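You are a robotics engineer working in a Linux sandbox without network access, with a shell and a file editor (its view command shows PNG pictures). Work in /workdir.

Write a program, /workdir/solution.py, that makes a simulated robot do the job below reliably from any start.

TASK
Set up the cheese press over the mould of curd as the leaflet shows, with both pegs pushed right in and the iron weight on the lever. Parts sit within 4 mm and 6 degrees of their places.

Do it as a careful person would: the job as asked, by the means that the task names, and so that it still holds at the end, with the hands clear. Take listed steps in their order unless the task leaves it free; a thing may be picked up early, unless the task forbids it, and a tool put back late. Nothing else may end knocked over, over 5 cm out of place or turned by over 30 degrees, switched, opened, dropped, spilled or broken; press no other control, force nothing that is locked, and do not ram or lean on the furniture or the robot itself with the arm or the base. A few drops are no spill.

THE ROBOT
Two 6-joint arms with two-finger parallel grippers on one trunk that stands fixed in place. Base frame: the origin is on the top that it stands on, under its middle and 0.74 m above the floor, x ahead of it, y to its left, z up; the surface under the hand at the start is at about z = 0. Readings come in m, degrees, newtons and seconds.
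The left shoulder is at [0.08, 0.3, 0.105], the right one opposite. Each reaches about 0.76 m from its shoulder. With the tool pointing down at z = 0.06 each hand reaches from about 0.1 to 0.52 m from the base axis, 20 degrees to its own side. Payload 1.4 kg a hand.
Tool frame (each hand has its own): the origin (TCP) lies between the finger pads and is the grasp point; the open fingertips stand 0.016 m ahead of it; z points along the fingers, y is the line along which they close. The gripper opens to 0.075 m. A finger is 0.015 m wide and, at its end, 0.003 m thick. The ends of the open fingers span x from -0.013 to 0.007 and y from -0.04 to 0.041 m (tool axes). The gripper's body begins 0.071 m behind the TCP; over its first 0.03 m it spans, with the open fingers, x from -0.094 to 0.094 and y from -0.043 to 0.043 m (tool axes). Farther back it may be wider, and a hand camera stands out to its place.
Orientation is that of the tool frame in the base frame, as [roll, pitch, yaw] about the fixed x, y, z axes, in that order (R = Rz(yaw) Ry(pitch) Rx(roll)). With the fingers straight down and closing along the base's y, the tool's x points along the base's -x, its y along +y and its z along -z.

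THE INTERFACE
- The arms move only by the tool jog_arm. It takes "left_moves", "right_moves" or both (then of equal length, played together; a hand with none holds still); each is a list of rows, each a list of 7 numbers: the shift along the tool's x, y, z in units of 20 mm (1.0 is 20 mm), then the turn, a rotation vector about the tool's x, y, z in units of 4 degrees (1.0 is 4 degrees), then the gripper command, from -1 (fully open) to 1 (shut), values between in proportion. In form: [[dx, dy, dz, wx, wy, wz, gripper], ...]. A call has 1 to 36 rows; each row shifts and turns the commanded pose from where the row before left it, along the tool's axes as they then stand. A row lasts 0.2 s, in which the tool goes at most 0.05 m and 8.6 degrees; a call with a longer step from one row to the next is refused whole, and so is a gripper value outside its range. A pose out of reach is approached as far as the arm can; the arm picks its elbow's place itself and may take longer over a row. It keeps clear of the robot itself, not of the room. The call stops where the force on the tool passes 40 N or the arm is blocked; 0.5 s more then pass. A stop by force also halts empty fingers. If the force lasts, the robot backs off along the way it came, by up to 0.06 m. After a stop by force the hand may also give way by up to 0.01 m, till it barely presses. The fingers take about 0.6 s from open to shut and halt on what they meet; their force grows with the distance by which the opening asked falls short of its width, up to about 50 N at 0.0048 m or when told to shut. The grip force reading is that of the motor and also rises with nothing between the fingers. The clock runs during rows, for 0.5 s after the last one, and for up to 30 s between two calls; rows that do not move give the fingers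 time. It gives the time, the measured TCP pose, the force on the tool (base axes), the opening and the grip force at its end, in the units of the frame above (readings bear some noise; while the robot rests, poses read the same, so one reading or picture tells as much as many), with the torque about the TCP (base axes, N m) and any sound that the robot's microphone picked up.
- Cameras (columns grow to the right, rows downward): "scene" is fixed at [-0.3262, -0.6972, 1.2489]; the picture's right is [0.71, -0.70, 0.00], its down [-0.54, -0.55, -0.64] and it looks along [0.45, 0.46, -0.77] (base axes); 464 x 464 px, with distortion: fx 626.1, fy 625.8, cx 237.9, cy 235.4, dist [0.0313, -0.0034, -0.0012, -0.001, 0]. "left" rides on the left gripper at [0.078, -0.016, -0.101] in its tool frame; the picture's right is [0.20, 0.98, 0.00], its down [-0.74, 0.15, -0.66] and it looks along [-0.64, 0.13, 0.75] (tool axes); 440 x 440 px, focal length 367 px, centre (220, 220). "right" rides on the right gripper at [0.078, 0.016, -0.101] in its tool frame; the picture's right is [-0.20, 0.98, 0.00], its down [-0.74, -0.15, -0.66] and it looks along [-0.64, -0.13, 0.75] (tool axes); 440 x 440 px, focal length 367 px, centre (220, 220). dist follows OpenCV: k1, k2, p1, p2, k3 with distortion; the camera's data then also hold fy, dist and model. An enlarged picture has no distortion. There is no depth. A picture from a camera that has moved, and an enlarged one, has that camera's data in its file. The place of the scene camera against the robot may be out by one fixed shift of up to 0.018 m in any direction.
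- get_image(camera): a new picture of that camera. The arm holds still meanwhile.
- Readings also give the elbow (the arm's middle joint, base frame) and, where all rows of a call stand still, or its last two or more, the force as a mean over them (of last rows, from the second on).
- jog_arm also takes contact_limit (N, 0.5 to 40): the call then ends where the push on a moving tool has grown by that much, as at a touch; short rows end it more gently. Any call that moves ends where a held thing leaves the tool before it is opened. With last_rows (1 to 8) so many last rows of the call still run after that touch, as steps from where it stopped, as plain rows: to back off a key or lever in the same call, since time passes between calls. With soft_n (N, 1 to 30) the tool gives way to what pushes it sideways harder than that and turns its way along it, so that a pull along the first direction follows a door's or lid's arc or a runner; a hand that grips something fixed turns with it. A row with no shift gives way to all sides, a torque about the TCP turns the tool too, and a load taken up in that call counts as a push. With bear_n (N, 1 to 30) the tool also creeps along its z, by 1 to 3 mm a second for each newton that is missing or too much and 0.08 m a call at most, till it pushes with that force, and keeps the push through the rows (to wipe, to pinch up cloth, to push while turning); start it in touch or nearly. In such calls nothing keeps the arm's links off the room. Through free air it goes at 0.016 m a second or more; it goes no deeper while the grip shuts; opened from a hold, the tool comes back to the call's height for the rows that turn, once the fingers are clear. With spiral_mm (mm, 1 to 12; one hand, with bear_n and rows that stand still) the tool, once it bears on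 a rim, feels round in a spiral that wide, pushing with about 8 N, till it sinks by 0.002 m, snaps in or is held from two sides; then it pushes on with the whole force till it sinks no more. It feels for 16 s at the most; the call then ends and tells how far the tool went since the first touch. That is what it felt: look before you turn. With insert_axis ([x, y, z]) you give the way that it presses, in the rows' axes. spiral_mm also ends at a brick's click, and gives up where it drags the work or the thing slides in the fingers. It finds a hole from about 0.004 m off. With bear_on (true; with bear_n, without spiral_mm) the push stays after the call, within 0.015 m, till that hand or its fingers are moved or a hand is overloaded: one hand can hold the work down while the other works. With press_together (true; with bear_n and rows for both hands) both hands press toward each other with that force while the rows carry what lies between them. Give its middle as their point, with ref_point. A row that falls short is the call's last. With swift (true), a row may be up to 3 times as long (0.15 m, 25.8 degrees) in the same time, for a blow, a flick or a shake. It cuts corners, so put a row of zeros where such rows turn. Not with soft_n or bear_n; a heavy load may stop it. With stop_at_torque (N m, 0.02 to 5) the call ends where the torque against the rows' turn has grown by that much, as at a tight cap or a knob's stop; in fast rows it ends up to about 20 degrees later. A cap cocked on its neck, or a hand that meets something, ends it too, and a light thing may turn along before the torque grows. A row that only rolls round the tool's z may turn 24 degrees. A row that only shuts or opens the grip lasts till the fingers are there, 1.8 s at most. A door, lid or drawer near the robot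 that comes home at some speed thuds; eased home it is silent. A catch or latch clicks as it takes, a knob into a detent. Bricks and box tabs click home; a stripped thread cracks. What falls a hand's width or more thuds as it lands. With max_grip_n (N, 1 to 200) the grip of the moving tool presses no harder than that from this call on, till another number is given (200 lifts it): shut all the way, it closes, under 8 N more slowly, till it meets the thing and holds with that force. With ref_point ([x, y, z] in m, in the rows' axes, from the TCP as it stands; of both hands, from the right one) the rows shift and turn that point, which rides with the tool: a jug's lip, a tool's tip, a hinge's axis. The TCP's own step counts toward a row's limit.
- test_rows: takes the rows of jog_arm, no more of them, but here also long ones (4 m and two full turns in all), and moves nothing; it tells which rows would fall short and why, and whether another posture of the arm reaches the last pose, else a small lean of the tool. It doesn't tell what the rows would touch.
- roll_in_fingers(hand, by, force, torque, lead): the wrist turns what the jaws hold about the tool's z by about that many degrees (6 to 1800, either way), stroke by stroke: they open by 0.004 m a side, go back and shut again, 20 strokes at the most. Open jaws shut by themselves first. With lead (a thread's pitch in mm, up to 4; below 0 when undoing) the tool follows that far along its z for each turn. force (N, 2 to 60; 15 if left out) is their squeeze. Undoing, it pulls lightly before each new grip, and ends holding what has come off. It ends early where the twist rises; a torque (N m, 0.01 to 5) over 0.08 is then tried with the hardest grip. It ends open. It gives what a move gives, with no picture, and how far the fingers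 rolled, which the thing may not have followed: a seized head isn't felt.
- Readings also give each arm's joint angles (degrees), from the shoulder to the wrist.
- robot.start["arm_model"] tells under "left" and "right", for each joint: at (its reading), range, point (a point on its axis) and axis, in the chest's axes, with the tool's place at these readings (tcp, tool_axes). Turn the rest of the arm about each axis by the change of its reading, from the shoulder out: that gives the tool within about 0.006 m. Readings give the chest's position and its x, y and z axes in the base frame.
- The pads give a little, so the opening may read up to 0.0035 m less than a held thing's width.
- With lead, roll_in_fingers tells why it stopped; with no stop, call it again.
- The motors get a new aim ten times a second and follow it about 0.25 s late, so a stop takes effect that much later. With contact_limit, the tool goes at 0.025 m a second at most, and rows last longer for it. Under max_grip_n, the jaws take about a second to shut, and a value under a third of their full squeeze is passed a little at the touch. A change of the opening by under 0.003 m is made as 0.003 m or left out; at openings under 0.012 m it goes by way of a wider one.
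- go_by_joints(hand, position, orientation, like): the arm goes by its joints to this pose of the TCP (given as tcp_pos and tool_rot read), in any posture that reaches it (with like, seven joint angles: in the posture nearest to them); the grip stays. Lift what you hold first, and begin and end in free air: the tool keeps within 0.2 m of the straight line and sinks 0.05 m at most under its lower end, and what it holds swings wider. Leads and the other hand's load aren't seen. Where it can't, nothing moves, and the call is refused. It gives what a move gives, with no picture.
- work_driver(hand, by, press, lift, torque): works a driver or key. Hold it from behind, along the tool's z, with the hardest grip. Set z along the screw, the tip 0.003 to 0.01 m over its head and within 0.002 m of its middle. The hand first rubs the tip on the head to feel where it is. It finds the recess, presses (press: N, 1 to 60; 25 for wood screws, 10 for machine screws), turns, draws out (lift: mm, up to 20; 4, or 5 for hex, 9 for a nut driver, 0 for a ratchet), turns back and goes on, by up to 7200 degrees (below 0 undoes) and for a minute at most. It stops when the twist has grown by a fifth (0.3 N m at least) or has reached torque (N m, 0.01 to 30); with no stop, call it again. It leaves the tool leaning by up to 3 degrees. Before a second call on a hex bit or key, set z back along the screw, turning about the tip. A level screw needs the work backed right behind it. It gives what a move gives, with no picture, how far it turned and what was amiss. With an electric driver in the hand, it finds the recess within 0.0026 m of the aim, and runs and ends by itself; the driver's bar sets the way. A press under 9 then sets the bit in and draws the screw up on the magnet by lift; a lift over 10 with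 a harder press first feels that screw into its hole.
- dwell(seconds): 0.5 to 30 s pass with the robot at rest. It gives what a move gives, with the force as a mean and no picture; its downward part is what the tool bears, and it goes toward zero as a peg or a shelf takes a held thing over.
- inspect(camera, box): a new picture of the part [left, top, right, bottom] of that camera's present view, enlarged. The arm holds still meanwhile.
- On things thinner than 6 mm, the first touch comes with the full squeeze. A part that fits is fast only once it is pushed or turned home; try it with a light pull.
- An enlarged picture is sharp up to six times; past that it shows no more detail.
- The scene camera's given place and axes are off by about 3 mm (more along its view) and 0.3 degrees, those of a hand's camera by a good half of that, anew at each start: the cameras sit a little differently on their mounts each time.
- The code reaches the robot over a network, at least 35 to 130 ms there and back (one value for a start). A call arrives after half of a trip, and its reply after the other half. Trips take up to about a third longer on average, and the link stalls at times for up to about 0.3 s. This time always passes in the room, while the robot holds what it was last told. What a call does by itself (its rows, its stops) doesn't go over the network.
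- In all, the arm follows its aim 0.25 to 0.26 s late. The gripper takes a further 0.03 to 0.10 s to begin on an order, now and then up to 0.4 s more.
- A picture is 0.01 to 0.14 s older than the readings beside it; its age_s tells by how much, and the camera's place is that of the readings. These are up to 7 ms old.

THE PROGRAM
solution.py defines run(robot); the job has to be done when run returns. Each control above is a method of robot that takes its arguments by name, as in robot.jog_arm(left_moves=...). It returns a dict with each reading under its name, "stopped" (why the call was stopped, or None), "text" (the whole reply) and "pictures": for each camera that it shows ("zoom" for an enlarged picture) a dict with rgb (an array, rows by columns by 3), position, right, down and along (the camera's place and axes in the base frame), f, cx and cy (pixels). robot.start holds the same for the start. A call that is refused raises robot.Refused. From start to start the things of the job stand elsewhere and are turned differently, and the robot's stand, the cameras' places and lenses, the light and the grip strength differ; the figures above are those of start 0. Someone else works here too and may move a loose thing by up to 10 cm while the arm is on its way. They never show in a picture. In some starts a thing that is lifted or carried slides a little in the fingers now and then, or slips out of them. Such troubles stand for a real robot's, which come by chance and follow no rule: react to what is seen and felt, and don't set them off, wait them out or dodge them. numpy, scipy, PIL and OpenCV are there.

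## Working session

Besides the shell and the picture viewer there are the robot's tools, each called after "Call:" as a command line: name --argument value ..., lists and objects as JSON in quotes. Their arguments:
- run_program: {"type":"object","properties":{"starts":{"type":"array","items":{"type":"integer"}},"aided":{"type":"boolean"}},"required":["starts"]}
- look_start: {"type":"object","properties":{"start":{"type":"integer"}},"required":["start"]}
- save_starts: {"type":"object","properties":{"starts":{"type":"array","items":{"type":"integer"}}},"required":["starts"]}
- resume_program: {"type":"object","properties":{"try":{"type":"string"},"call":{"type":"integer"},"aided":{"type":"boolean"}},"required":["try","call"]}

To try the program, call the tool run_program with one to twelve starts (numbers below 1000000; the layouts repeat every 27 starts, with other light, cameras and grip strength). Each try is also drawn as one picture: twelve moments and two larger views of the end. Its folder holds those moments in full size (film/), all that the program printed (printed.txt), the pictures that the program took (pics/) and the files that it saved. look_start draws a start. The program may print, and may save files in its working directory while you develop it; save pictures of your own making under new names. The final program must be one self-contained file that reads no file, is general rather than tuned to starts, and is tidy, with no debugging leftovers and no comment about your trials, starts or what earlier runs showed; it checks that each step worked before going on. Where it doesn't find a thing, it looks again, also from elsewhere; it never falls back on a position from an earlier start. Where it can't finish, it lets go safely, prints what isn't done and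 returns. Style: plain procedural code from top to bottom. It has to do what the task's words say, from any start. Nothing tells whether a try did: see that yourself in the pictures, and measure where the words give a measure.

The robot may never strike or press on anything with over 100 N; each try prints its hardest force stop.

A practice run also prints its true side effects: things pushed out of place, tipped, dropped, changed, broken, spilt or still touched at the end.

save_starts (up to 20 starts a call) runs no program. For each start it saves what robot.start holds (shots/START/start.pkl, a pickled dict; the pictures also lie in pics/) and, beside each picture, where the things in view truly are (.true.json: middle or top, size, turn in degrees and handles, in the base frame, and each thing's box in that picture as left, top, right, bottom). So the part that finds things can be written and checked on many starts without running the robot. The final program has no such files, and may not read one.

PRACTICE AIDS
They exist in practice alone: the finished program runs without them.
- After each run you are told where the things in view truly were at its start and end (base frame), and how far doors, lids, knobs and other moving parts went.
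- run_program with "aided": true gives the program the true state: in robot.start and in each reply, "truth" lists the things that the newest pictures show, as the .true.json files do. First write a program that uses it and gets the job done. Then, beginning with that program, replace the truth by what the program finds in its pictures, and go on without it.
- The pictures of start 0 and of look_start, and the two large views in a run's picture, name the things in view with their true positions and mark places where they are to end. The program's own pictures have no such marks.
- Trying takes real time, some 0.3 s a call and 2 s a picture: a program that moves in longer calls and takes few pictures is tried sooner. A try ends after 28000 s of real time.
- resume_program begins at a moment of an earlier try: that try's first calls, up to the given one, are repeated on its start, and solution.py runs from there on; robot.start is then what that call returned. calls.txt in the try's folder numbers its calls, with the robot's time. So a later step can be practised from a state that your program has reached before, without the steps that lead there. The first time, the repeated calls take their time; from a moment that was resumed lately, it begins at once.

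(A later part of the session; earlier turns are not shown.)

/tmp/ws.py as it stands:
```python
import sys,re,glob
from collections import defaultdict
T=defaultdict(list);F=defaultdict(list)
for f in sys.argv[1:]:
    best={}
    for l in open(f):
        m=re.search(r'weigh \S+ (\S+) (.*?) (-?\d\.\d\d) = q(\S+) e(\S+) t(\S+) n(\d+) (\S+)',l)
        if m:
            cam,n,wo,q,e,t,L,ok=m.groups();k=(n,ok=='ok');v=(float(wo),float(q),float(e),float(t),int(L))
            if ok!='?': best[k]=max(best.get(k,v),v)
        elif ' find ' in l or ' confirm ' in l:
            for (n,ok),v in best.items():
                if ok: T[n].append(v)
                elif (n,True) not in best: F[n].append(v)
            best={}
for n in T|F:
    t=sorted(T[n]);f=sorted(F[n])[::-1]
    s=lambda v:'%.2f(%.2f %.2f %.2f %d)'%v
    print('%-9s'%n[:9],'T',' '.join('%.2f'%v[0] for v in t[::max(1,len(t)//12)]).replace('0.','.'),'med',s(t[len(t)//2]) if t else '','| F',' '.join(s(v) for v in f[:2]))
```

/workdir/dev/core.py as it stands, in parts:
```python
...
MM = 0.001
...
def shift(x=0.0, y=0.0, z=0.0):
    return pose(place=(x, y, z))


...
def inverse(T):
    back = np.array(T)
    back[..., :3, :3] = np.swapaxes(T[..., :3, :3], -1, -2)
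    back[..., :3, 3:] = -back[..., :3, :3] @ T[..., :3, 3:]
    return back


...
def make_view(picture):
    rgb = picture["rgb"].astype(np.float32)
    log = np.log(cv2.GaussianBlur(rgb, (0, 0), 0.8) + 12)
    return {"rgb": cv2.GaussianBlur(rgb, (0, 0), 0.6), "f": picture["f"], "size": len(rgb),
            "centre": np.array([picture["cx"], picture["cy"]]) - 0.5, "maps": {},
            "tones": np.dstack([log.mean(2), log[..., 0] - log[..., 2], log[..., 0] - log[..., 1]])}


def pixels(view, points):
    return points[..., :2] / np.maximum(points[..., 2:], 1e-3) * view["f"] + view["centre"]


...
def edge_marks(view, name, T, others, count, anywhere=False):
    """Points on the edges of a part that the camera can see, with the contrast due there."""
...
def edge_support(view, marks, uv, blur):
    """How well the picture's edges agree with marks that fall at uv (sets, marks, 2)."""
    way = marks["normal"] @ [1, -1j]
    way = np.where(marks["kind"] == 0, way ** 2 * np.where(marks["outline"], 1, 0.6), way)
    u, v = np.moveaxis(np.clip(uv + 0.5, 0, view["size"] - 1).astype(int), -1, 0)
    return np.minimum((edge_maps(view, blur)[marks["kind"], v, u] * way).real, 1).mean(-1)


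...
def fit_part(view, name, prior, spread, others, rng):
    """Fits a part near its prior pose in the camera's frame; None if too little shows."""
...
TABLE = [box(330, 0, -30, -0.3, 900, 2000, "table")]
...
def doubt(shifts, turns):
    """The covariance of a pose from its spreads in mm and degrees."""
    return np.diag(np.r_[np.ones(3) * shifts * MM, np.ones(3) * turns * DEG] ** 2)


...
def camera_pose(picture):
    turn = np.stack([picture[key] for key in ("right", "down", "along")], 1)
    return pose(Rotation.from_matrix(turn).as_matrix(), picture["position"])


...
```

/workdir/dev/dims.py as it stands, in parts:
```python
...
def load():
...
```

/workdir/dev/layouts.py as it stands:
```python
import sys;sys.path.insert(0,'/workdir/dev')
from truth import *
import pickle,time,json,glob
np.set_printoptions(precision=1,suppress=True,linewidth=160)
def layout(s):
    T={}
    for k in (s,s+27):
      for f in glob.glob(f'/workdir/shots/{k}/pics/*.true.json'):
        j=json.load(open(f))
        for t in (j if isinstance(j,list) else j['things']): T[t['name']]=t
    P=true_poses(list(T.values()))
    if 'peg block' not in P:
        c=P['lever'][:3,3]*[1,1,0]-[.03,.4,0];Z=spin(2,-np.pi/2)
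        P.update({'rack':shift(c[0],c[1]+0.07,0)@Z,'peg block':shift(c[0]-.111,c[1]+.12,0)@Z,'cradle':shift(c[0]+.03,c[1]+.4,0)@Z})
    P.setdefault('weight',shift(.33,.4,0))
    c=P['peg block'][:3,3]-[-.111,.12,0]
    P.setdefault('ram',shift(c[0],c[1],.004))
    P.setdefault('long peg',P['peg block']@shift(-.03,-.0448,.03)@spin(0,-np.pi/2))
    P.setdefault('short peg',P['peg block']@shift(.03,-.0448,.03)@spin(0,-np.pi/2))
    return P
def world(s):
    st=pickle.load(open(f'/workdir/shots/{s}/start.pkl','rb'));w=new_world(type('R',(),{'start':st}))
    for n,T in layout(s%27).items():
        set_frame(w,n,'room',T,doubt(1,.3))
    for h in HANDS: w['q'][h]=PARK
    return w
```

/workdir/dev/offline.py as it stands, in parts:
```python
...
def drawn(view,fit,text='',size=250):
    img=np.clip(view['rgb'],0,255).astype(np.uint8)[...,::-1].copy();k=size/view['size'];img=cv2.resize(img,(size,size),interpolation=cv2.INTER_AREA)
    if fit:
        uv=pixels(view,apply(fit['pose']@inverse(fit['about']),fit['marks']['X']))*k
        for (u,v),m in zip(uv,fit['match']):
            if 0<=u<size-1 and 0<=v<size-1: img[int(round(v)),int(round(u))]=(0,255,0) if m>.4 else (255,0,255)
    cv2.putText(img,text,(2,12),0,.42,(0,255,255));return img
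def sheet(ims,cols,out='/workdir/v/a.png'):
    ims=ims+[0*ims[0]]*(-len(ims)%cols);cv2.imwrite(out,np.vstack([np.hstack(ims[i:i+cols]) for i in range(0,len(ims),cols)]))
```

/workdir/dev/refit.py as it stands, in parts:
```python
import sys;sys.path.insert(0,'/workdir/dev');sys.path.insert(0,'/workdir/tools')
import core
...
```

Call:
run_program --starts '[7,21,11,33,41,31]' --aided true

```text
start 7: the program ran to its end; ended at 285 s after 208 calls; force stops 0; side effects: none; picture: runs/020_start7/film.png
truly, at the start (base frame, m): cheese press base middle [0.244, -0.109, 0.027], turned -6.0 degrees; whey dish middle [0.201, 0.087, 0.009], turned -159.0 degrees; cheese mould middle [0.332, 0.196, 0.036], turned -97.0 degrees; round follower middle [0.262, 0.328, 0.019], turned -98.0 degrees; drilled post middle [0.173, -0.124, 0.061], turned 43.0 degrees; plain post middle [0.555, -0.17, 0.119], turned 38.0 degrees; guide rail middle [0.289, -0.506, 0.008], turned 21.0 degrees; square ram middle [0.458, -0.45, 0.047], turned -90.0 degrees; press lever middle [0.488, -0.05, 0.038], turned -90.0 degrees; iron weight middle [0.228, 0.43, 0.017], turned -59.0 degrees; long peg middle [0.332, -0.3, 0.03], turned -90.0 degrees; short peg middle [0.311, -0.36, 0.031], turned -90.0 degrees; leaflet middle [0.634, 0.14, 0.133], turned -90.0 degrees
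truly, at the end (base frame, m): cheese press base middle [0.244, -0.109, 0.027], turned -6.0 degrees; whey dish middle [0.201, 0.087, 0.009], turned -159.0 degrees; cheese mould middle [0.332, 0.196, 0.036], turned -97.0 degrees; round follower middle [0.262, 0.328, 0.019], turned -98.0 degrees; drilled post middle [0.173, -0.124, 0.061], turned 43.0 degrees; plain post middle [0.555, -0.17, 0.119], turned 38.0 degrees; guide rail middle [0.289, -0.506, 0.008], turned 21.0 degrees; square ram middle [0.458, -0.45, 0.047], turned -90.0 degrees; press lever middle [0.488, -0.05, 0.038], turned -90.0 degrees; iron weight middle [0.228, 0.43, 0.017], turned -59.0 degrees; short peg middle [0.311, -0.36, 0.031], turned -90.0 degrees

start 21: the program ran to its end; ended at 155 s after 122 calls; force stops 0; side effects: none; picture: runs/020_start21/film.png
truly, at the start (base frame, m): cheese press base middle [0.317, -0.071, 0.027], turned 87.0 degrees; whey dish middle [0.206, 0.261, 0.009], turned 171.0 degrees; cheese mould middle [0.448, 0.195, 0.036], turned -45.0 degrees; round follower middle [0.344, 0.423, 0.019], turned 156.0 degrees; drilled post middle [0.171, -0.467, 0.119], turned -13.0 degrees; plain post middle [0.125, -0.2, 0.119], turned -175.0 degrees; guide rail middle [0.314, -0.55, 0.008], turned -163.0 degrees; square ram middle [0.458, -0.45, 0.047], turned -90.0 degrees; press lever middle [0.556, -0.159, 0.026], turned 83.0 degrees; iron weight middle [0.434, 0.307, 0.017], turned 158.0 degrees; long peg middle [0.332, -0.3, 0.03], turned -90.0 degrees; short peg middle [0.311, -0.36, 0.031], turned -90.0 degrees; leaflet middle [0.641, 0.238, 0.133], turned -94.0 degrees
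truly, at the end (base frame, m): cheese press base middle [0.317, -0.071, 0.027], turned 87.0 degrees; whey dish middle [0.206, 0.261, 0.009], turned 171.0 degrees; cheese mould middle [0.448, 0.195, 0.036], turned -45.0 degrees; round follower middle [0.344, 0.423, 0.019], turned 156.0 degrees; drilled post middle [0.171, -0.467, 0.119], turned -13.0 degrees; plain post middle [0.125, -0.2, 0.119], turned -175.0 degrees; guide rail middle [0.314, -0.55, 0.008], turned -163.0 degrees; square ram middle [0.458, -0.45, 0.047], turned -90.0 degrees; press lever middle [0.556, -0.159, 0.026], turned 83.0 degrees; iron weight middle [0.434, 0.307, 0.017], turned 158.0 degrees; long peg middle [0.332, -0.3, 0.03], turned -90.0 degrees; short peg middle [0.311, -0.36, 0.031], turned -90.0 degrees

start 11: the program ran to its end; ended at 305 s after 281 calls; force stops 0; side effects: none; picture: runs/020_start11/film.png
truly, at the start (base frame, m): cheese press base middle [0.282, -0.163, 0.027], turned 123.0 degrees; whey dish middle [0.249, 0.126, 0.009], turned -6.0 degrees; cheese mould middle [0.418, 0.093, 0.036], turned 151.0 degrees; round follower middle [0.315, 0.288, 0.019], turned 64.0 degrees; drilled post middle [0.645, -0.305, 0.119], turned 21.0 degrees; plain post middle [0.562, -0.535, 0.119], turned 75.0 degrees; guide rail middle [0.282, -0.573, 0.008], turned 160.0 degrees; square ram middle [0.458, -0.55, 0.047], turned -90.0 degrees; press lever middle [0.488, -0.15, 0.038], turned -90.0 degrees; iron weight middle [0.475, 0.237, 0.017], turned 13.0 degrees; long peg middle [0.332, -0.4, 0.03], turned -90.0 degrees; short peg middle [0.311, -0.46, 0.031], turned -90.0 degrees; leaflet middle [0.661, 0.169, 0.133], turned -86.0 degrees
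truly, at the end (base frame, m): cheese press base middle [0.282, -0.163, 0.027], turned 123.0 degrees; whey dish middle [0.249, 0.126, 0.009], turned -6.0 degrees; round follower middle [0.315, 0.288, 0.019], turned 64.0 degrees; drilled post middle [0.645, -0.305, 0.119], turned 21.0 degrees; plain post middle [0.562, -0.535, 0.119], turned 75.0 degrees; guide rail middle [0.282, -0.573, 0.008], turned 160.0 degrees; square ram middle [0.458, -0.55, 0.047], turned -90.0 degrees; press lever middle [0.488, -0.15, 0.038], turned -90.0 degrees; iron weight middle [0.475, 0.237, 0.017], turned 13.0 degrees; long peg middle [0.332, -0.4, 0.03], turned -90.0 degrees; short peg middle [0.311, -0.46, 0.031], turned -90.0 degrees; leaflet middle [0.661, 0.169, 0.133], turned -86.0 degrees

start 33: the program ran to its end; ended at 272 s after 256 calls; force stops 0; side effects: none; picture: runs/020_start33/film.png
truly, at the start (base frame, m): cheese press base middle [0.222, -0.138, 0.027], turned -97.0 degrees; whey dish middle [0.152, 0.125, 0.009], turned -165.0 degrees; cheese mould middle [0.458, 0.085, 0.036], turned -98.0 degrees; round follower middle [0.233, 0.294, 0.019], turned -154.0 degrees; drilled post middle [0.578, -0.56, 0.119], turned -113.0 degrees; plain post middle [0.559, -0.298, 0.119], turned -85.0 degrees; guide rail middle [0.233, -0.599, 0.008], turned 153.0 degrees; square ram middle [0.458, -0.55, 0.047], turned -90.0 degrees; press lever middle [0.488, -0.15, 0.038], turned -90.0 degrees; iron weight middle [0.347, 0.18, 0.017], turned -166.0 degrees; long peg middle [0.332, -0.4, 0.03], turned -90.0 degrees; short peg middle [0.311, -0.46, 0.031], turned -90.0 degrees; leaflet middle [0.628, 0.201, 0.133], turned -91.0 degrees
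truly, at the end (base frame, m): cheese press base middle [0.222, -0.138, 0.027], turned -97.0 degrees; whey dish middle [0.152, 0.125, 0.009], turned -165.0 degrees; cheese mould middle [0.458, 0.085, 0.036], turned -98.0 degrees; round follower middle [0.233, 0.294, 0.019], turned -154.0 degrees; drilled post middle [0.578, -0.56, 0.119], turned -113.0 degrees; plain post middle [0.559, -0.298, 0.119], turned -85.0 degrees; guide rail middle [0.233, -0.599, 0.008], turned 153.0 degrees; square ram middle [0.458, -0.55, 0.047], turned -90.0 degrees; press lever middle [0.488, -0.15, 0.038], turned -90.0 degrees; iron weight middle [0.347, 0.18, 0.017], turned -166.0 degrees; long peg middle [0.332, -0.4, 0.03], turned -90.0 degrees; short peg middle [0.311, -0.46, 0.031], turned -90.0 degrees; leaflet middle [0.628, 0.201, 0.133], turned -91.0 degrees

start 41: the program ran to its end; ended at 273 s after 284 calls; force stops 0; side effects: none; picture: runs/020_start41/film.png
truly, at the start (base frame, m): cheese press base middle [0.314, -0.283, 0.027], turned -92.0 degrees; whey dish middle [0.057, -0.121, 0.009], turned -12.0 degrees; cheese mould middle [0.332, 0.012, 0.036], turned 143.0 degrees; round follower middle [0.169, 0.009, 0.019], turned -2.0 degrees; drilled post middle [0.171, -0.232, 0.119], turned -134.0 degrees; plain post middle [0.554, -0.494, 0.119], turned 62.0 degrees; guide rail middle [0.245, -0.657, 0.008], turned -27.0 degrees; square ram middle [0.408, -0.65, 0.047], turned -90.0 degrees; press lever middle [0.438, -0.25, 0.038], turned -90.0 degrees; iron weight middle [0.374, 0.138, 0.017], turned -69.0 degrees; short peg middle [0.261, -0.56, 0.031], turned -90.0 degrees; leaflet middle [0.595, -0.038, 0.133], turned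 -87.0 degrees
truly, at the end (base frame, m): cheese press base middle [0.314, -0.283, 0.027], turned -92.0 degrees; whey dish middle [0.057, -0.121, 0.009], turned -12.0 degrees; cheese mould middle [0.332, 0.012, 0.036], turned 143.0 degrees; round follower middle [0.169, 0.009, 0.019], turned -2.0 degrees; drilled post middle [0.171, -0.232, 0.119], turned -134.0 degrees; plain post middle [0.554, -0.494, 0.119], turned 62.0 degrees; press lever middle [0.438, -0.25, 0.038], turned -90.0 degrees; iron weight middle [0.374, 0.138, 0.017], turned -69.0 degrees; long peg middle [0.282, -0.5, 0.03], turned -90.0 degrees; leaflet middle [0.595, -0.038, 0.133], turned -87.0 degrees

start 31: the program ran to its end; ended at 210 s after 173 calls; force stops 0; side effects: none; picture: runs/020_start31/film.png
truly, at the start (base frame, m): cheese press base middle [0.326, -0.107, 0.027], turned -92.0 degrees; whey dish middle [0.16, -0.141, 0.009], turned 24.0 degrees; cheese mould middle [0.375, 0.154, 0.036], turned 77.0 degrees; round follower middle [0.269, 0.394, 0.019], turned -91.0 degrees; drilled post middle [0.547, -0.312, 0.119], turned 8.0 degrees; plain post middle [0.554, -0.44, 0.119], turned -170.0 degrees; guide rail middle [0.312, -0.552, 0.008], turned -70.0 degrees; square ram middle [0.408, -0.5, 0.047], turned -90.0 degrees; press lever middle [0.438, -0.1, 0.038], turned -90.0 degrees; iron weight middle [0.324, 0.266, 0.017], turned 120.0 degrees; long peg middle [0.282, -0.35, 0.03], turned -90.0 degrees; short peg middle [0.261, -0.41, 0.031], turned -90.0 degrees; leaflet middle [0.583, 0.212, 0.133], turned -87.0 degrees
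truly, at the end (base frame, m): cheese press base middle [0.326, -0.107, 0.027], turned -92.0 degrees; whey dish middle [0.16, -0.141, 0.009], turned 24.0 degrees; cheese mould middle [0.375, 0.154, 0.036], turned 77.0 degrees; round follower middle [0.269, 0.394, 0.019], turned -91.0 degrees; drilled post middle [0.547, -0.312, 0.119], turned 8.0 degrees; plain post middle [0.554, -0.44, 0.119], turned -170.0 degrees; guide rail middle [0.312, -0.552, 0.008], turned -70.0 degrees; square ram middle [0.408, -0.5, 0.047], turned -90.0 degrees; press lever middle [0.438, -0.1, 0.038], turned -90.0 degrees; iron weight middle [0.324, 0.266, 0.017], turned 120.0 degrees; long peg middle [0.282, -0.35, 0.03], turned -90.0 degrees; short peg middle [0.261, -0.41, 0.031], turned -90.0 degrees
```

```bash
cd /workdir; python3 /tmp/ws.py runs/020_*/log.txt; for d in runs/020_*; do echo $d $(grep FOUND $d/log.txt | sed 's/.*FOUND//' | awk '/WRONG|MISSING| 1 ok|other/' | tr '\n' ';') $(tail -1 $d/log.txt | cut -c1-13) $(grep POSTS $d/log.txt | cut -c13-); done
```

```text
base      T .00 .08 .13 .18 .22 .29 .33 .35 .36 .38 .44 .53 med 0.33(0.68 0.91 0.54 31) | F 0.13(0.46 0.82 0.78 6) 0.00(0.13 0.09 0.35 52)
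drilled p T .22 .25 .31 .33 .36 .44 .48 .53 .55 .57 .58 .59 med 0.48(0.62 0.91 0.84 58) | F 0.08(0.22 0.54 0.62 100)
plain pos T .08 .17 .22 .22 .23 .33 .38 .43 .44 .44 .45 .51 .53 .54 .55 .55 .58 .58 .59 .65 med 0.45(0.69 0.87 0.76 100) | F 0.35(0.56 0.76 0.82 69) 0.34(0.56 0.81 0.74 94)
rack      T .16 .30 .34 .37 .38 .43 .45 .47 .48 .49 .50 .51 .62 med 0.46(0.77 0.91 0.69 66) | F 0.03(0.29 0.29 0.32 100) 0.00(0.19 0.15 0.22 51)
follower  T .01 .08 .08 .09 .09 .10 .10 .13 .13 .15 .16 .16 .17 .20 .20 .22 .26 .31 .38 .42 med 0.16(0.47 0.44 0.77 100) | F 0.01(0.15 0.20 0.34 59) 0.01(0.14 0.36 0.18 46)
weight    T .00 .01 .05 .05 .06 .12 .13 .18 .19 .21 .27 .40 .48 med 0.15(0.53 0.45 0.64 100) | F 0.05(0.17 0.44 0.63 100) 0.03(0.20 0.28 0.50 69)
ram       T .22 .28 .28 .29 .30 .31 .32 .32 .35 .36 .41 .42 .44 med 0.32(0.71 0.77 0.59 61) | F 0.28(0.82 0.87 0.60 45) 0.27(0.51 0.75 0.76 64)
long peg  T .06 .38 .46 .47 .49 .50 .52 .54 .56 .56 .57 .58 .60 .60 .62 .63 .64 med 0.56(0.81 0.97 0.72 31) | F 0.02(0.18 0.36 0.34 73) 0.00(0.17 0.25 0.03 16)
short peg T .18 .43 .47 .49 .51 .56 .57 .57 .57 .57 .59 .62 .63 .64 .66 med 0.57(0.73 0.99 0.79 46) | F 0.00(0.09 0.14 0.23 63)
peg block T .00 .07 .10 .17 .19 .25 .28 .30 .32 .32 .36 .38 .39 .43 .52 .58 med 0.31(0.71 0.76 0.61 39) | F 0.03(0.28 0.27 0.39 75) 0.03(0.17 0.28 0.68 100)
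lever     T .00 .05 .10 .13 .21 .26 .29 .34 .39 .41 .47 .52 .62 med 0.32(0.61 0.80 0.66 96) | F 0.49(0.86 0.90 0.67 66) 0.25(0.40 0.75 0.82 76)
cradle    T .04 .15 .24 .27 .28 .32 .33 .35 .40 .45 .50 .53 .66 med 0.33(0.56 0.75 0.79 54) | F 0.01(0.35 0.50 0.08 61) 0.01(0.29 0.41 0.12 92)
rail      T .13 .38 .40 .42 .44 .49 .49 .51 .53 .56 .59 .60 .61 .63 .63 .64 med 0.53(0.83 0.93 0.68 45) | F 0.28(0.63 0.87 0.51 90) 0.25(0.59 0.76 0.57 34)
mould     T .18 .27 .28 .34 .37 .39 .39 .40 .40 .41 .41 .42 .44 .44 .50 .54 .70 med 0.40(0.75 0.98 0.55 78) | F 0.01(0.13 0.19 0.36 79) 0.01(0.12 0.18 0.49 63)
dish      T .13 .23 .25 .30 .48 .58 .62 .62 .68 .68 .69 .72 .73 .73 .74 .74 .76 med 0.68(0.75 1.00 0.90 50) | F 0.07(0.17 0.58 0.77 71) 0.06(0.21 0.56 0.53 81)
leaflet   T .13 .20 .24 .26 .28 .34 .36 .38 .41 .50 .53 .61 med 0.36(0.64 0.78 0.73 55) | F 0.22(0.77 0.79 0.85 29) 0.18(0.65 0.70 0.79 36)
runs/020_start11 leaflet 0 MISSING; 300.2 164 POSTS 1.46 0.19
runs/020_start21 drilled post 1 ok 21mm 1d other; plain post 1 ok 22mm 1d; long peg 1 ok 22mm 1d; short peg 1 ok 23mm 5d; 154.9 82 POSTS 1.39 1.39
runs/020_start31 drilled post 4 WRONG 14mm 76d other; lever 3 WRONG 64mm 180d; 206.5 117 POSTS 1.41 1.35
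runs/020_start33 drilled post 4 ok 2mm 0d other; dish 0 MISSING; follower 0 MISSING; 270.2 121 POSTS 1.15 1.26
runs/020_start41 base 6 WRONG 14mm 179d; plain post 1 ok 16mm 1d; rail 3 WRONG 436mm 106d; follower 0 MISSING; weight 0 MISSING; ram 2 WRONG 438mm 90d; 270.4 158 POSTS 1.33 0.07
runs/020_start7 drilled post 6 ok 10mm 0d other; follower 0 MISSING; 284.2 104 POSTS 1.14 1.16
```

```bash
cd /workdir; for s in 7 33 41; do echo == $s; grep "follower" runs/020_start$s/log.txt | grep "weigh.* ok" | cut -c1-7,20-90 | awk 'NR%2==1' | head -8; done; echo; grep " dish" runs/020_start33/log.txt | grep "weigh" | cut -c1-7,20-90 | head -8; grep "weight" runs/020_start41/log.txt | grep "weigh " | cut -c1-7,20-90 | head; ls runs/020_start7/pics | head -5
```

```text
== 7
  32.6 gh 32 scene follower 0.15 = q0.47 e0.58 t0.55 n100 ok 11mm 1d s2.2
  32.6 gh 32 scene follower 0.12 = q0.46 e0.54 t0.55 n100 ok 11mm 1d s4.1
 139.6 gh 111 right follower 0.13 = q0.48 e0.51 t0.54 n100 ok 12mm 1d s2.6
 139.6 gh 111 right follower 0.10 = q0.47 e0.51 t0.54 n100 ok 12mm 2d s4.6
 284.2 gh 208 right follower 0.16 = q0.50 e0.71 t0.53 n58 ok 11mm 7d s1.9
 284.2 gh 208 right follower 0.11 = q0.51 e0.73 t0.53 n58 ok 11mm 7d s5.0
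== 33
  31.1 gh 25 scene follower 0.10 = q0.25 e0.58 t0.71 n100 ok 1mm 7d s1.3
  31.1 gh 25 scene follower 0.02 = q0.24 e0.58 t0.71 n100 ok 2mm 1d s5.4
 249.8 gh 237 left follower 0.07 = q0.36 e0.33 t0.67 n62 ok 2mm 4d s1.6
 249.8 gh 237 left follower 0.00 = q0.06 e0.04 t0.45 n52 ok 27mm 4d s0.3
== 41
  31.2 gh 29 scene follower 0.10 = q0.36 e0.34 t0.77 n100 ok 6mm 6d s2.4
  31.2 gh 29 scene follower 0.00 = q0.03 e0.05 t0.49 n100 ok 33mm 2d s0.2
 157.4 gh 169 right follower 0.08 = q0.37 e0.33 t0.69 n79 ok 18mm 4d s2.3
 157.4 gh 169 right follower 0.06 = q0.38 e0.27 t0.69 n79 ok 18mm 4d s4.1
 173.8 gh 186 left follower 0.13 = q0.47 e0.39 t0.85 n59 ok 11mm 7d s2.7
 173.8 gh 186 left follower 0.00 = q0.07 e0.01 t0.58 n38 ok 18mm 1d s0.4
 224.2 gh 241 right follower 0.16 = q0.47 e0.44 t0.77 n100 ok 12mm 7d s3.0
 224.2 gh 241 right follower 0.06 = q0.47 e0.44 t0.77 n100 ok 12mm 7d s6.5

  31.1 gh 20 scene dish 0.06 = q0.21 e0.56 t0.53 n81 WRONG 340mm 0d s2.5
  31.1 gh 20 scene dish 0.02 = q0.14 e0.27 t0.62 n82 WRONG 330mm 0d s0.7
  31.1 gh 20 scene dish 0.03 = q0.21 e0.45 t0.53 n64 WRONG 345mm 3d s4.4
  31.1 gh 20 scene dish -0.00 = q0.13 e0.02 t0.55 n57 WRONG 353mm 4d s5.5
  31.1 gh 21 scene dish 0.01 = q0.08 e0.21 t0.82 n86 WRONG 626mm 0d s0.7
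  31.1 gh 21 scene dish 0.01 = q0.07 e0.25 t0.81 n100 WRONG 643mm 0d s0.6
  31.1 gh 21 scene dish 0.02 = q0.08 e0.25 t0.82 n82 WRONG 619mm 0d s3.0
  31.1 gh 21 scene dish 0.00 = q0.06 e0.11 t0.82 n77 WRONG 632mm 0d s3.9
  31.2 gh 31 scene weight 0.05 = q0.44 e0.13 t0.82 n100 ok 7mm 2d s1.4
  31.2 gh 31 scene weight 0.04 = q0.44 e0.13 t0.82 n100 ok 7mm 2d s3.9
  31.2 gh 31 scene weight 0.03 = q0.11 e0.38 t0.79 n100 ok 3mm 6d s2.8
  31.2 gh 31 scene weight 0.04 = q0.46 e0.15 t0.82 n100 ok 7mm 7d s4.9
  31.2 gh 32 scene weight 0.01 = q0.05 e0.26 t0.66 n73 WRONG 555mm 7d s0.5
  31.2 gh 32 scene weight 0.01 = q0.06 e0.26 t0.72 n62 WRONG 548mm 6d s0.7
  31.2 gh 32 scene weight 0.00 = q0.05 e0.06 t0.39 n57 WRONG 574mm 6d s0.8
  31.2 gh 32 scene weight 0.00 = q0.03 e0.07 t0.43 n100 WRONG 588mm 6d s0.6
  31.2 gh 33 scene weight 0.01 = q0.05 e0.17 t0.85 n100 WRONG 285mm 7d s0.3
  31.2 gh 33 scene weight 0.01 = q0.06 e0.12 t0.85 n95 WRONG 280mm 6d s0.1
000_left.json
000_left.png
000_right.json
000_right.png
000_scene.json
```

```bash
cd /workdir; ls runs/020_start7/pics | sed -n '8,16p' | tr '\n' ' '; f() { ls runs/020_start$1/pics/$(printf %03d $2)_*.png; }; python3 tools/montage.py v/a.png 4 300 $(f 7 32) $(f 7 111) $(f 7 208) $(f 33 25) $(f 41 29) $(f 41 169) $(f 41 241) $(f 33 31); cat tools/montage.py | head -20
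```

```text
009_zoom.png 010_zoom.json 010_zoom.png 011_zoom.json 011_zoom.png 013_zoom.json 013_zoom.png 014_zoom.json 014_zoom.png import sys
from PIL import Image, ImageDraw
def montage(files,out,cols,size=None,labels=None):
    ims=[Image.open(f).convert('RGB') if isinstance(f,str) else Image.fromarray(f) for f in files]
    if size: ims=[i.resize((size,int(size*i.size[1]/i.size[0])),Image.LANCZOS) for i in ims]
    w=max(i.size[0] for i in ims);h=max(i.size[1] for i in ims)
    rows=(len(ims)+cols-1)//cols
    M=Image.new('RGB',(w*cols,h*rows))
    d=ImageDraw.Draw(M)
    for k,i in enumerate(ims):
        M.paste(i,((k%cols)*w,(k//cols)*h))
        l=labels[k] if labels else (files[k][-32:] if isinstance(files[k],str) else str(k))
        d.text(((k%cols)*w+2,(k//cols)*h+2),l,fill=(255,255,0))
    M.save(out)
if __name__=='__main__':
    montage(sys.argv[4:],sys.argv[1],int(sys.argv[2]),int(sys.argv[3]) or None)ls: cannot access 'runs/020_start33/pics/025_*.png': No such file or directory
ls: cannot access 'runs/020_start41/pics/241_*.png': No such file or directory
```

View /workdir/v/a.png

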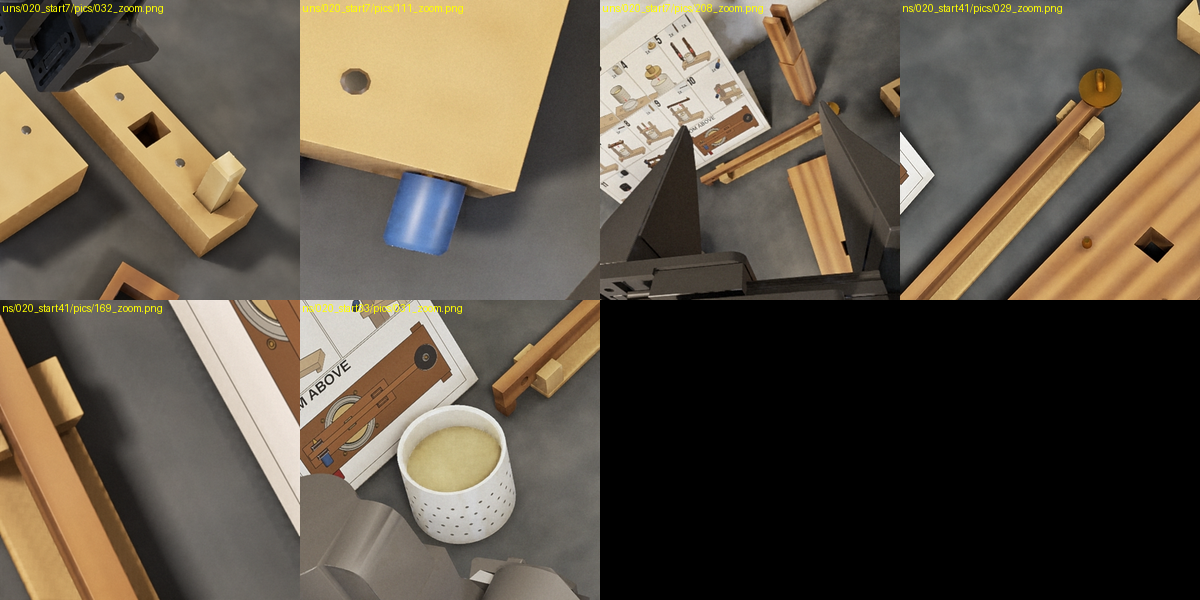

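```bash
cd /workdir; df -h . | tail -1; du -sh runs; cat dev/offline.py | head -70; head -12 runs/020_start7/calls.txt | cut -c1-150; cat runs/020_start7/pics/032_zoom.json | tr -d ' \n' | cut -c1-400
```

```text
/dev/vda        252G  4.0G   78G   5% /
2.5G	runs
import sys;sys.path.insert(0,'/workdir/dev')
from layouts import *
import core
class Fake:
        s.start,s.truth,s.out=pickle.load(open(path,'rb'));s.k=0;s.cache={};s.n=0
    def at(s,w,k):
        s.k=k;o=s.out[k]
        for h in HANDS:
            q=o['q'][h];keep=np.exp(-np.linalg.norm((q-w['q'][h])*LEVERS)/0.08);p,T=w['frames'][h]
            sl=np.zeros((6,len(w['cov'])));sl[:,w['block'][h]]=keep*np.eye(6)
            set_frame(w,h,p,from_twist(keep*to_twist(T)),(1-keep**2)*PLAY,sl)
        w['q']=dict(o['q']);w['width']=dict(o['width']);return o['camera']
    def inspect(s,camera,box):
        o=s.out[s.k if camera!='scene' else 0];assert o['camera']==camera;s.n+=1
        full=o['pics'][0][1];size=len(full['rgb']);side=box[2]-box[0]
        if side==size: return {'pictures':{'zoom':full}}
        n=int(round((len(o['pics'])-1)**.5))
        if id(o) not in s.cache:
            M=np.zeros((size*n,size*n,3),np.uint8)
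            M=cv2.resize(full['rgb'],None,fx=n,fy=n,interpolation=cv2.INTER_CUBIC)
            for b,p in o['pics'][1:]:
                k=full['f']*n/p['f'];A=np.array([[k,0,full['cx']*n-k*p['cx']+.5*k-.5],[0,k,full['cy']*n-k*p['cy']+.5*k-.5]])
                m=cv2.warpAffine(np.ones((size,size),np.uint8),A,M.shape[:2],flags=cv2.INTER_NEAREST)>0
                t=cv2.warpAffine(p['rgb'],A,M.shape[:2],flags=cv2.INTER_CUBIC,borderMode=cv2.BORDER_REPLICATE)[m].astype(float)
                M[m]=np.clip(t*M[m].mean(0)/t.mean(0),0,255)
            s.cache[id(o)]=M
        crop=s.cache[id(o)][box[1]*n:box[3]*n,box[0]*n:box[2]*n];z=size/side
        rgb=cv2.resize(crop,(size,size),interpolation=cv2.INTER_AREA if len(crop)>size else cv2.INTER_CUBIC)
        return {'pictures':{'zoom':dict(full,rgb=rgb,f=full['f']*z,cx=(full['cx']-box[0])*z,cy=(full['cy']-box[1])*z)}}
def opened(path):
    r=Fake(path);w=new_world(r);w['truth']={t['name']:t for t in r.truth}
    t=dict(w,frames={},cov=w['cov'].copy());dev_place(t);P={n:T for n,(p,T) in t['frames'].items()}
    return r,w,P
def err(n,A,B):
    best=min(((np.linalg.norm(apply(A@S,MIDDLE[n])-apply(B,MIDDLE[n])),gap(A@S,B)[1]) for S in (symmetries(n) if n!='peg block' else spin(2,np.array([0,np.pi])))),key=lambda x:x[1])
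    return '%3.0fmm %3.0fd'%(best[0]/MM,best[1]/DEG)
SURVEYS=sorted(glob.glob('/workdir/runs/*/survey.pkl'))
SURVEYS=[p for p in SURVEYS if int(p.split('/')[-2][:3])>=19]
def drawn(view,fit,text='',size=250):
    img=np.clip(view['rgb'],0,255).astype(np.uint8)[...,::-1].copy();k=size/view['size'];img=cv2.resize(img,(size,size),interpolation=cv2.INTER_AREA)
    if fit:
        uv=pixels(view,apply(fit['pose']@inverse(fit['about']),fit['marks']['X']))*k
        for (u,v),m in zip(uv,fit['match']):
            if 0<=u<size-1 and 0<=v<size-1: img[int(round(v)),int(round(u))]=(0,255,0) if m>.4 else (255,0,255)
    cv2.putText(img,text,(2,12),0,.42,(0,255,255));return img
def sheet(ims,cols,out='/workdir/v/a.png'):
    ims=ims+[0*ims[0]]*(-len(ims)%cols);cv2.imwrite(out,np.vstack([np.hstack(ims[i:i+cols]) for i in range(0,len(ims),cols)]))
1 20.8 s jog_arm
2 25.3 s jog_arm
3 25.5 s test_rows
4 28.9 s jog_arm
5 29.1 s test_rows
6 32.6 s jog_arm
7 32.7 s inspect
8 33.3 s inspect
9 34.0 s inspect
10 34.3 s inspect
11 36.1 s inspect
12 37.3 s inspect
{"position":[-0.1936,-0.724,1.2645],"right":[0.8285,-0.56,0.0],"down":[-0.4661,-0.6897,-0.5541],"along":[0.3103,0.4591,-0.8324],"f":2742.8,"cx":-472.6,"cy":-84.8,"age_s":0.035}
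```

```bash
cd /workdir; ls runs/020_start7/pics/*.png | head -30 | xargs -n1 basename | tr '\n' ' '; wc -l runs/020_start7/calls.txt; grep -c inspect runs/020_start7/calls.txt; ls runs/020_start7/pics/*zoom.png | wc -l; ls runs/020_start7/pics/ | tail -2; grep "weigh" runs/020_start7/log.txt | awk '{print $4,$6}' | uniq | head -30 | tr '\n' ';'
```

```text
000_left.png 000_right.png 000_scene.png 009_zoom.png 010_zoom.png 011_zoom.png 013_zoom.png 014_zoom.png 015_zoom.png 016_zoom.png 018_zoom.png 019_zoom.png 020_zoom.png 022_zoom.png 023_zoom.png 024_zoom.png 025_zoom.png 027_zoom.png 028_zoom.png 029_zoom.png 030_zoom.png 032_zoom.png 033_zoom.png 034_zoom.png 035_zoom.png 037_zoom.png 038_zoom.png 039_zoom.png 040_zoom.png 041_zoom.png 208 runs/020_start7/calls.txt
150
150
238_zoom.json
238_zoom.png
8 mould;10 mould;11 leaflet;12 drilled;13 drilled;14 drilled;15 drilled;16 drilled;17 drilled;18 plain;19 plain;20 plain;21 plain;22 plain;23 plain;24 peg;25 rack;26 lever;27 lever;28 lever;29 lever;30 rail;31 dish;32 follower;33 follower;34 weight;scene 0.4;34 ram;37 ram;38 ram;
```

```bash
cd /workdir; cat > tools/pic.py <<'E'
import sys,glob
def pic(run,call):
    lines=[l.split() for l in open(run+'/calls.txt')]
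    k=sum(1 for l in lines[:call] if l[-1]=='inspect')
    return sorted(glob.glob(run+'/pics/*_zoom.png'),key=lambda f:int(f.split('/')[-1].split('_')[0]))[k-1]
if __name__=='__main__':
    print(' '.join(pic(sys.argv[1],int(c)) for c in sys.argv[2:]))
E
python3 tools/montage.py v/a.png 4 300 $(python3 tools/pic.py runs/020_start7 32 111 208) $(python3 tools/pic.py runs/020_start33 25 31) $(python3 tools/pic.py runs/020_start41 29 169 241)
```

```text
(no output)
```

View /workdir/v/a.png

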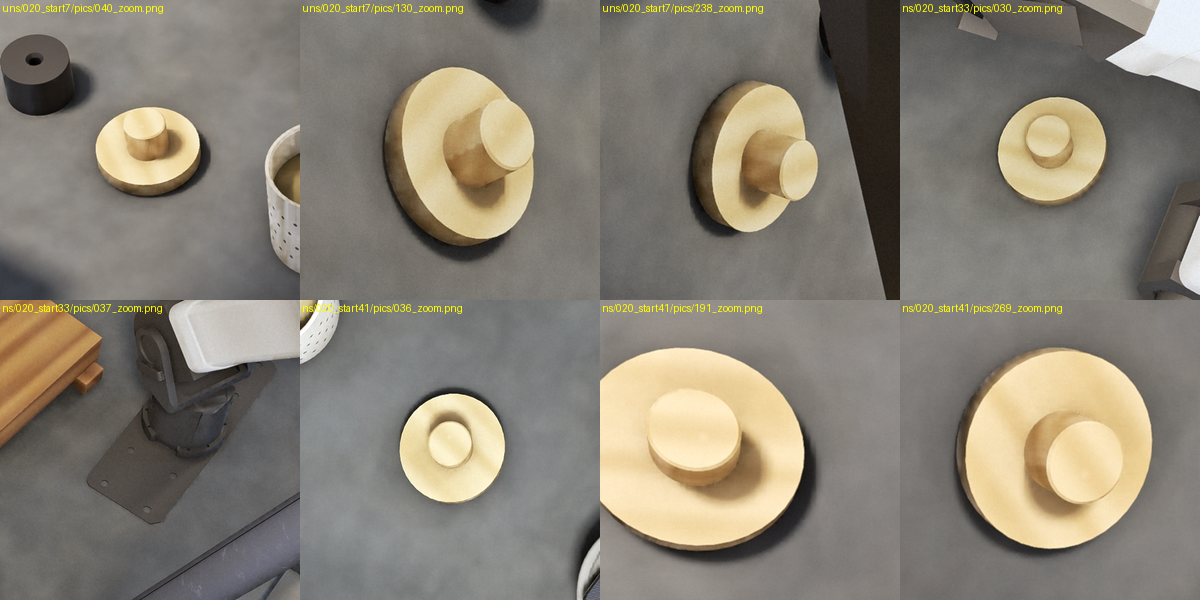

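```bash
cd /workdir; for n in follower weight ram dish mould; do echo $n $(grep -h "fit.* $n q" runs/019_*/log.txt | sed 's/.* q\([0-9.]*\) .*/\1/' | sort -n | awk '{a[NR]=$1} END{for(i=1;i<10;i++) printf "%s ",a[int(NR*i/10)+1]}'); done; python3 - <<'E'
import json,glob
for s in (7,14,6,21):
    t=json.load(open(glob.glob(f'shots/{s}/pics/*scene*.true.json')[0]))
    t=t if isinstance(t,list) else t.get('things',t)
    print([ (x['name'],x['size']) for x in t if 'foll' in x['name'] or 'weight' in x['name']])
E
cat > /tmp/f1.py <<'E'
import sys;sys.path.insert(0,'/workdir/dev');sys.path.insert(0,'/workdir/tools')
from offline import *
from pic import pic
import json
from PIL import Image
ims=[]
for s,c,xy in ((7,32,(.262,.328)),(7,111,(.262,.328)),(33,25,(.233,.294)),(41,29,(.169,.009)),(41,169,(.169,.009)),(41,241,(.169,.009))):
    f=pic(f'/workdir/runs/020_start{s}',c);p=json.load(open(f[:-3]+'json'));p['rgb']=np.array(Image.open(f).convert('RGB'))
    v=make_view(p);T=inverse(camera_pose(p))@shift(*xy)
    fit=None
    for sp in (doubt((25,25,25),(2,2,.1)),doubt(2,(2,2,.1))):
        fit=fit_part(v,'follower',fit['pose'] if fit else T,sp,[('table',TABLE,inverse(fit['pose'] if fit else T)*0+(fit['pose'] if fit else T))],np.random.default_rng(0))
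    m=edge_marks(v,'follower',fit['pose'],[('table',TABLE,fit['pose'])],100);m={k:x[m['outline']] for k,x in m.items()}
    print(s,c,round(fit['quality'],2),round(edge_support(v,m,pixels(v,m['X']),2),2),(camera_pose(p)@fit['pose'])[:3,3]/MM,np.bincount(m['kind']))
    ims.append(drawn(v,fit,'',400))
sheet(ims,3)
E
python3 /tmp/f1.py
```

```text
follower 0.42 0.48 0.52 0.54 0.57 0.59 0.62 0.66 0.70
weight 0.59 0.65 0.71 0.76 0.81 0.85 0.87 0.90 0.92
ram 0.55 0.61 0.66 0.69 0.71 0.73 0.77 0.80 0.85
dish 0.36 0.64 0.73 0.78 0.80 0.83 0.85 0.88 0.90
mould 0.61 0.65 0.68 0.70 0.72 0.74 0.75 0.78 0.82
[('round follower', [0.073, 0.073, 0.038]), ('iron weight', [0.05, 0.05, 0.033])]
[('round follower', [0.073, 0.073, 0.038]), ('iron weight', [0.05, 0.05, 0.033])]
[('round follower', [0.073, 0.073, 0.038]), ('iron weight', [0.05, 0.05, 0.033])]
[('round follower', [0.073, 0.073, 0.038]), ('iron weight', [0.05, 0.05, 0.033])]
7 32 0.61 0.69 [260.7 304.5  17.4] [ 0 77]
7 111 0.57 0.66 [237.7 358.2  48.4] [ 0 81]
33 25 0.54 0.73 [225.6 306.7  29.1] [ 0 74]
41 29 0.61 0.54 [158.   19.4  20.5] [ 0 77]
41 169 0.6 0.61 [180.8  18.7  17.8] [ 0 71]
41 241 0.62 0.7 [157.9  35.5  22. ] [ 0 78]
```

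View /workdir/v/a.png

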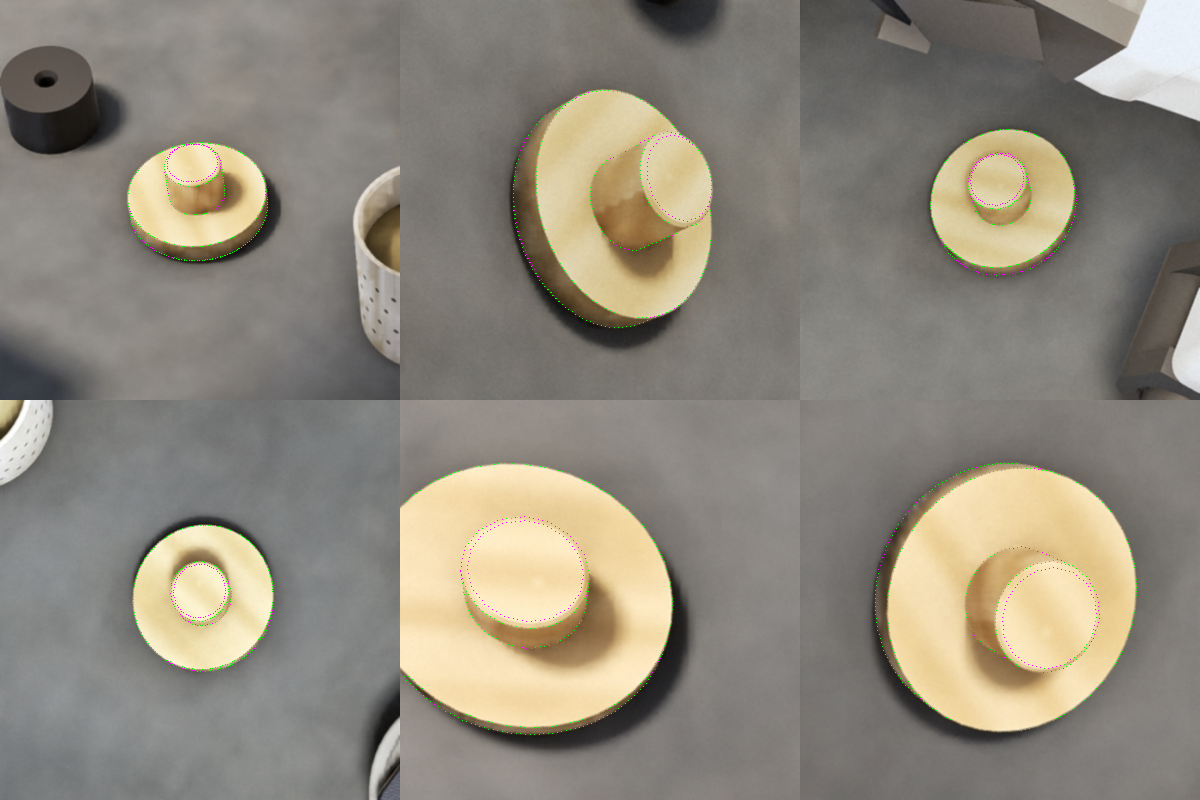

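```bash
cd /workdir; for s in 7 21 11 33 41 31; do grep "find .*WRONG" runs/020_start$s/log.txt | awk -v s=$s '{w=$(NF-3)+0; if (w>0.17) print s, $0}' | cut -c1-100; done; echo; grep "weigh.* base\|confirm.* base" runs/020_start41/log.txt | cut -c1-7,14-100 | head -30; grep "weigh.* lever\|confirm.* lever" runs/020_start31/log.txt | cut -c1-7,14-100 | head -22
```

```text
11   30.7    64 find scene short peg 0.27 WRONG 33mm 176d
11   72.7    68 find right leaflet 0.22 WRONG 468mm 176d
11  101.0    95 find right rail 0.28 WRONG 460mm 109d
11  285.1   159 find right leaflet 0.18 WRONG 96mm 1d
41   31.2    54 find scene rail 0.19 WRONG 454mm 106d
41   31.2    64 find scene ram 0.27 WRONG 493mm 90d
41  136.4   122 find right ram 0.28 WRONG 434mm 90d
31   30.6    35 find scene plain post 0.35 WRONG 19mm 76d
31  130.5    96 find right lever 0.19 WRONG 172mm 178d
31  157.5   110 find left lever 0.25 WRONG 168mm 2d
31  191.1   114 find right lever 0.49 WRONG 64mm 180d

  31.2    weigh 8 scene base 0.34 = q0.73 e0.80 t0.59 n100 ok 13mm 0d s1.1
  31.2    weigh 8 scene base 0.26 = q0.62 e0.72 t0.59 n100 WRONG 13mm 180d s0.7
  31.2    weigh 8 scene base 0.31 = q0.66 e0.79 t0.59 n100 ok 13mm 0d s2.0
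  31.2    weigh 8 scene base 0.23 = q0.58 e0.72 t0.59 n98 WRONG 11mm 180d s4.0
  74.2 confirm right base 0 32.71
  99.2    weigh 76 right base 0.11 = q0.50 e0.50 t0.45 n15 ok 4mm 0d s1.7
  99.2    weigh 76 right base 0.10 = q0.50 e0.45 t0.45 n15 WRONG 4mm 180d s1.7
  99.2 confirm right base 0.11 5.79
 113.6    weigh 95 right base 0.17 = q0.56 e0.51 t0.59 n16 ok 7mm 0d s3.6
 113.6    weigh 95 right base 0.19 = q0.61 e0.55 t0.56 n14 WRONG 6mm 180d s2.4
 113.6 confirm right base 0.19 3.04
 126.8    weigh 121 right base 0.07 = q0.56 e0.44 t0.39 n11 WRONG 14mm 179d s1.4
 126.8    weigh 121 right base 0.08 = q0.63 e0.41 t0.39 n12 ok 15mm 1d s1.3
 126.8 confirm right base 0.08 3.04
 136.4    weigh 139 right base 0.02 = q0.51 e0.45 t0.10 n9 WRONG 15mm 179d s1.4
 136.4    weigh 139 right base 0.01 = q0.51 e0.45 t0.10 n9 ok 15mm 1d s1.1
 136.4 confirm right base 0.02 3.04
 157.4    weigh 162 right base 0.43 = q0.83 e0.99 t0.52 n18 WRONG 18mm 179d s1.6
 157.4    weigh 162 right base 0.35 = q0.74 e0.88 t0.54 n23 ok 17mm 1d s1.8
 157.4 confirm right base 0.43 2.85
 189.2    weigh 194 right base 0.13 = q0.33 e0.70 t0.58 n27 WRONG 14mm 179d s1.5
 189.2    weigh 194 right base 0.35 = q0.70 e0.83 t0.60 n25 ok 14mm 1d s2.0
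 189.2 confirm right base 0.35 2.71
 205.1    weigh 216 right base 0.08 = q0.76 e0.97 t0.13 n12 ok 14mm 1d s0.8
 205.1    weigh 216 right base 0.09 = q0.74 e0.95 t0.13 n13 WRONG 14mm 179d s0.6
 205.1 confirm right base 0.09 2.64
 254.2    weigh 260 right base 0.18 = q0.69 e0.54 t0.53 n13 ok 12mm 1d s1.6
 254.2    weigh 260 right base 0.19 = q0.71 e0.56 t0.52 n13 WRONG 12mm 179d s1.3
 254.2 confirm right base 0.19 2.54
 270.4    weigh 277 left base 0.10 = q0.75 e0.63 t0.52 n7 WRONG 15mm 179d s5.1
  30.6    weigh 19 scene lever 0.01 = q0.11 e0.15 t0.67 n50 WRONG 149mm 32d s1.0
  30.6    weigh 19 scene lever 0.01 = q0.09 e0.13 t0.69 n48 WRONG 148mm 35d s2.6
  30.6    weigh 19 scene lever 0.01 = q0.10 e0.14 t0.75 n35 WRONG 99mm 179d s0.8
  30.6    weigh 19 scene lever 0.00 = q0.07 e0.08 t0.70 n35 WRONG 119mm 12d s1.6
  30.6    weigh 20 scene lever 0.01 = q0.11 e0.15 t0.53 n93 WRONG 435mm 164d s1.4
  30.6    weigh 20 scene lever 0.03 = q0.22 e0.28 t0.54 n98 WRONG 413mm 160d s2.7
  30.6    weigh 20 scene lever 0.03 = q0.15 e0.32 t0.57 n89 WRONG 414mm 163d s1.6
  30.6    weigh 20 scene lever 0.03 = q0.20 e0.33 t0.55 n93 WRONG 411mm 161d s3.8
  30.6    weigh 21 scene lever 0.00 = q0.20 e0.23 t0.55 n89 WRONG 397mm 160d s5.2
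  30.6    weigh 21 scene lever 0.05 = q0.29 e0.33 t0.49 n82 WRONG 423mm 164d s2.0
  30.6    weigh 21 scene lever 0.02 = q0.15 e0.30 t0.58 n65 WRONG 418mm 167d s3.8
  30.6    weigh 21 scene lever 0.02 = q0.19 e0.25 t0.50 n90 WRONG 403mm 160d s2.9
  30.6    weigh 23 scene lever 0.01 = q0.10 e0.15 t0.67 n48 WRONG 139mm 97d s0.7
  30.6    weigh 23 scene lever 0.01 = q0.08 e0.15 t0.68 n49 WRONG 138mm 97d s2.3
  30.6    weigh 23 scene lever 0.01 = q0.10 e0.14 t0.67 n47 WRONG 152mm 32d s1.0
  30.6    weigh 23 scene lever 0.00 = q0.08 e0.05 t0.65 n45 WRONG 127mm 172d s1.7
  59.9    weigh 43 right lever 0.05 = q0.23 e0.41 t0.58 n83 WRONG 495mm 19d s1.5
  59.9    weigh 43 right lever 0.01 = q0.10 e0.19 t0.29 n68 WRONG 474mm 164d s1.8
  59.9    weigh 43 right lever 0.05 = q0.21 e0.41 t0.55 n84 WRONG 476mm 20d s1.3
  59.9    weigh 43 right lever 0.03 = q0.18 e0.30 t0.54 n88 WRONG 494mm 161d s1.2
  59.9    weigh 44 right lever 0.00 = q0.01 e0.12 t0.00 n38 WRONG 532mm 143d s0.6
  59.9    weigh 44 right lever 0.00 = q0.01 e0.07 t0.00 n37 WRONG 518mm 143d s0.6
```

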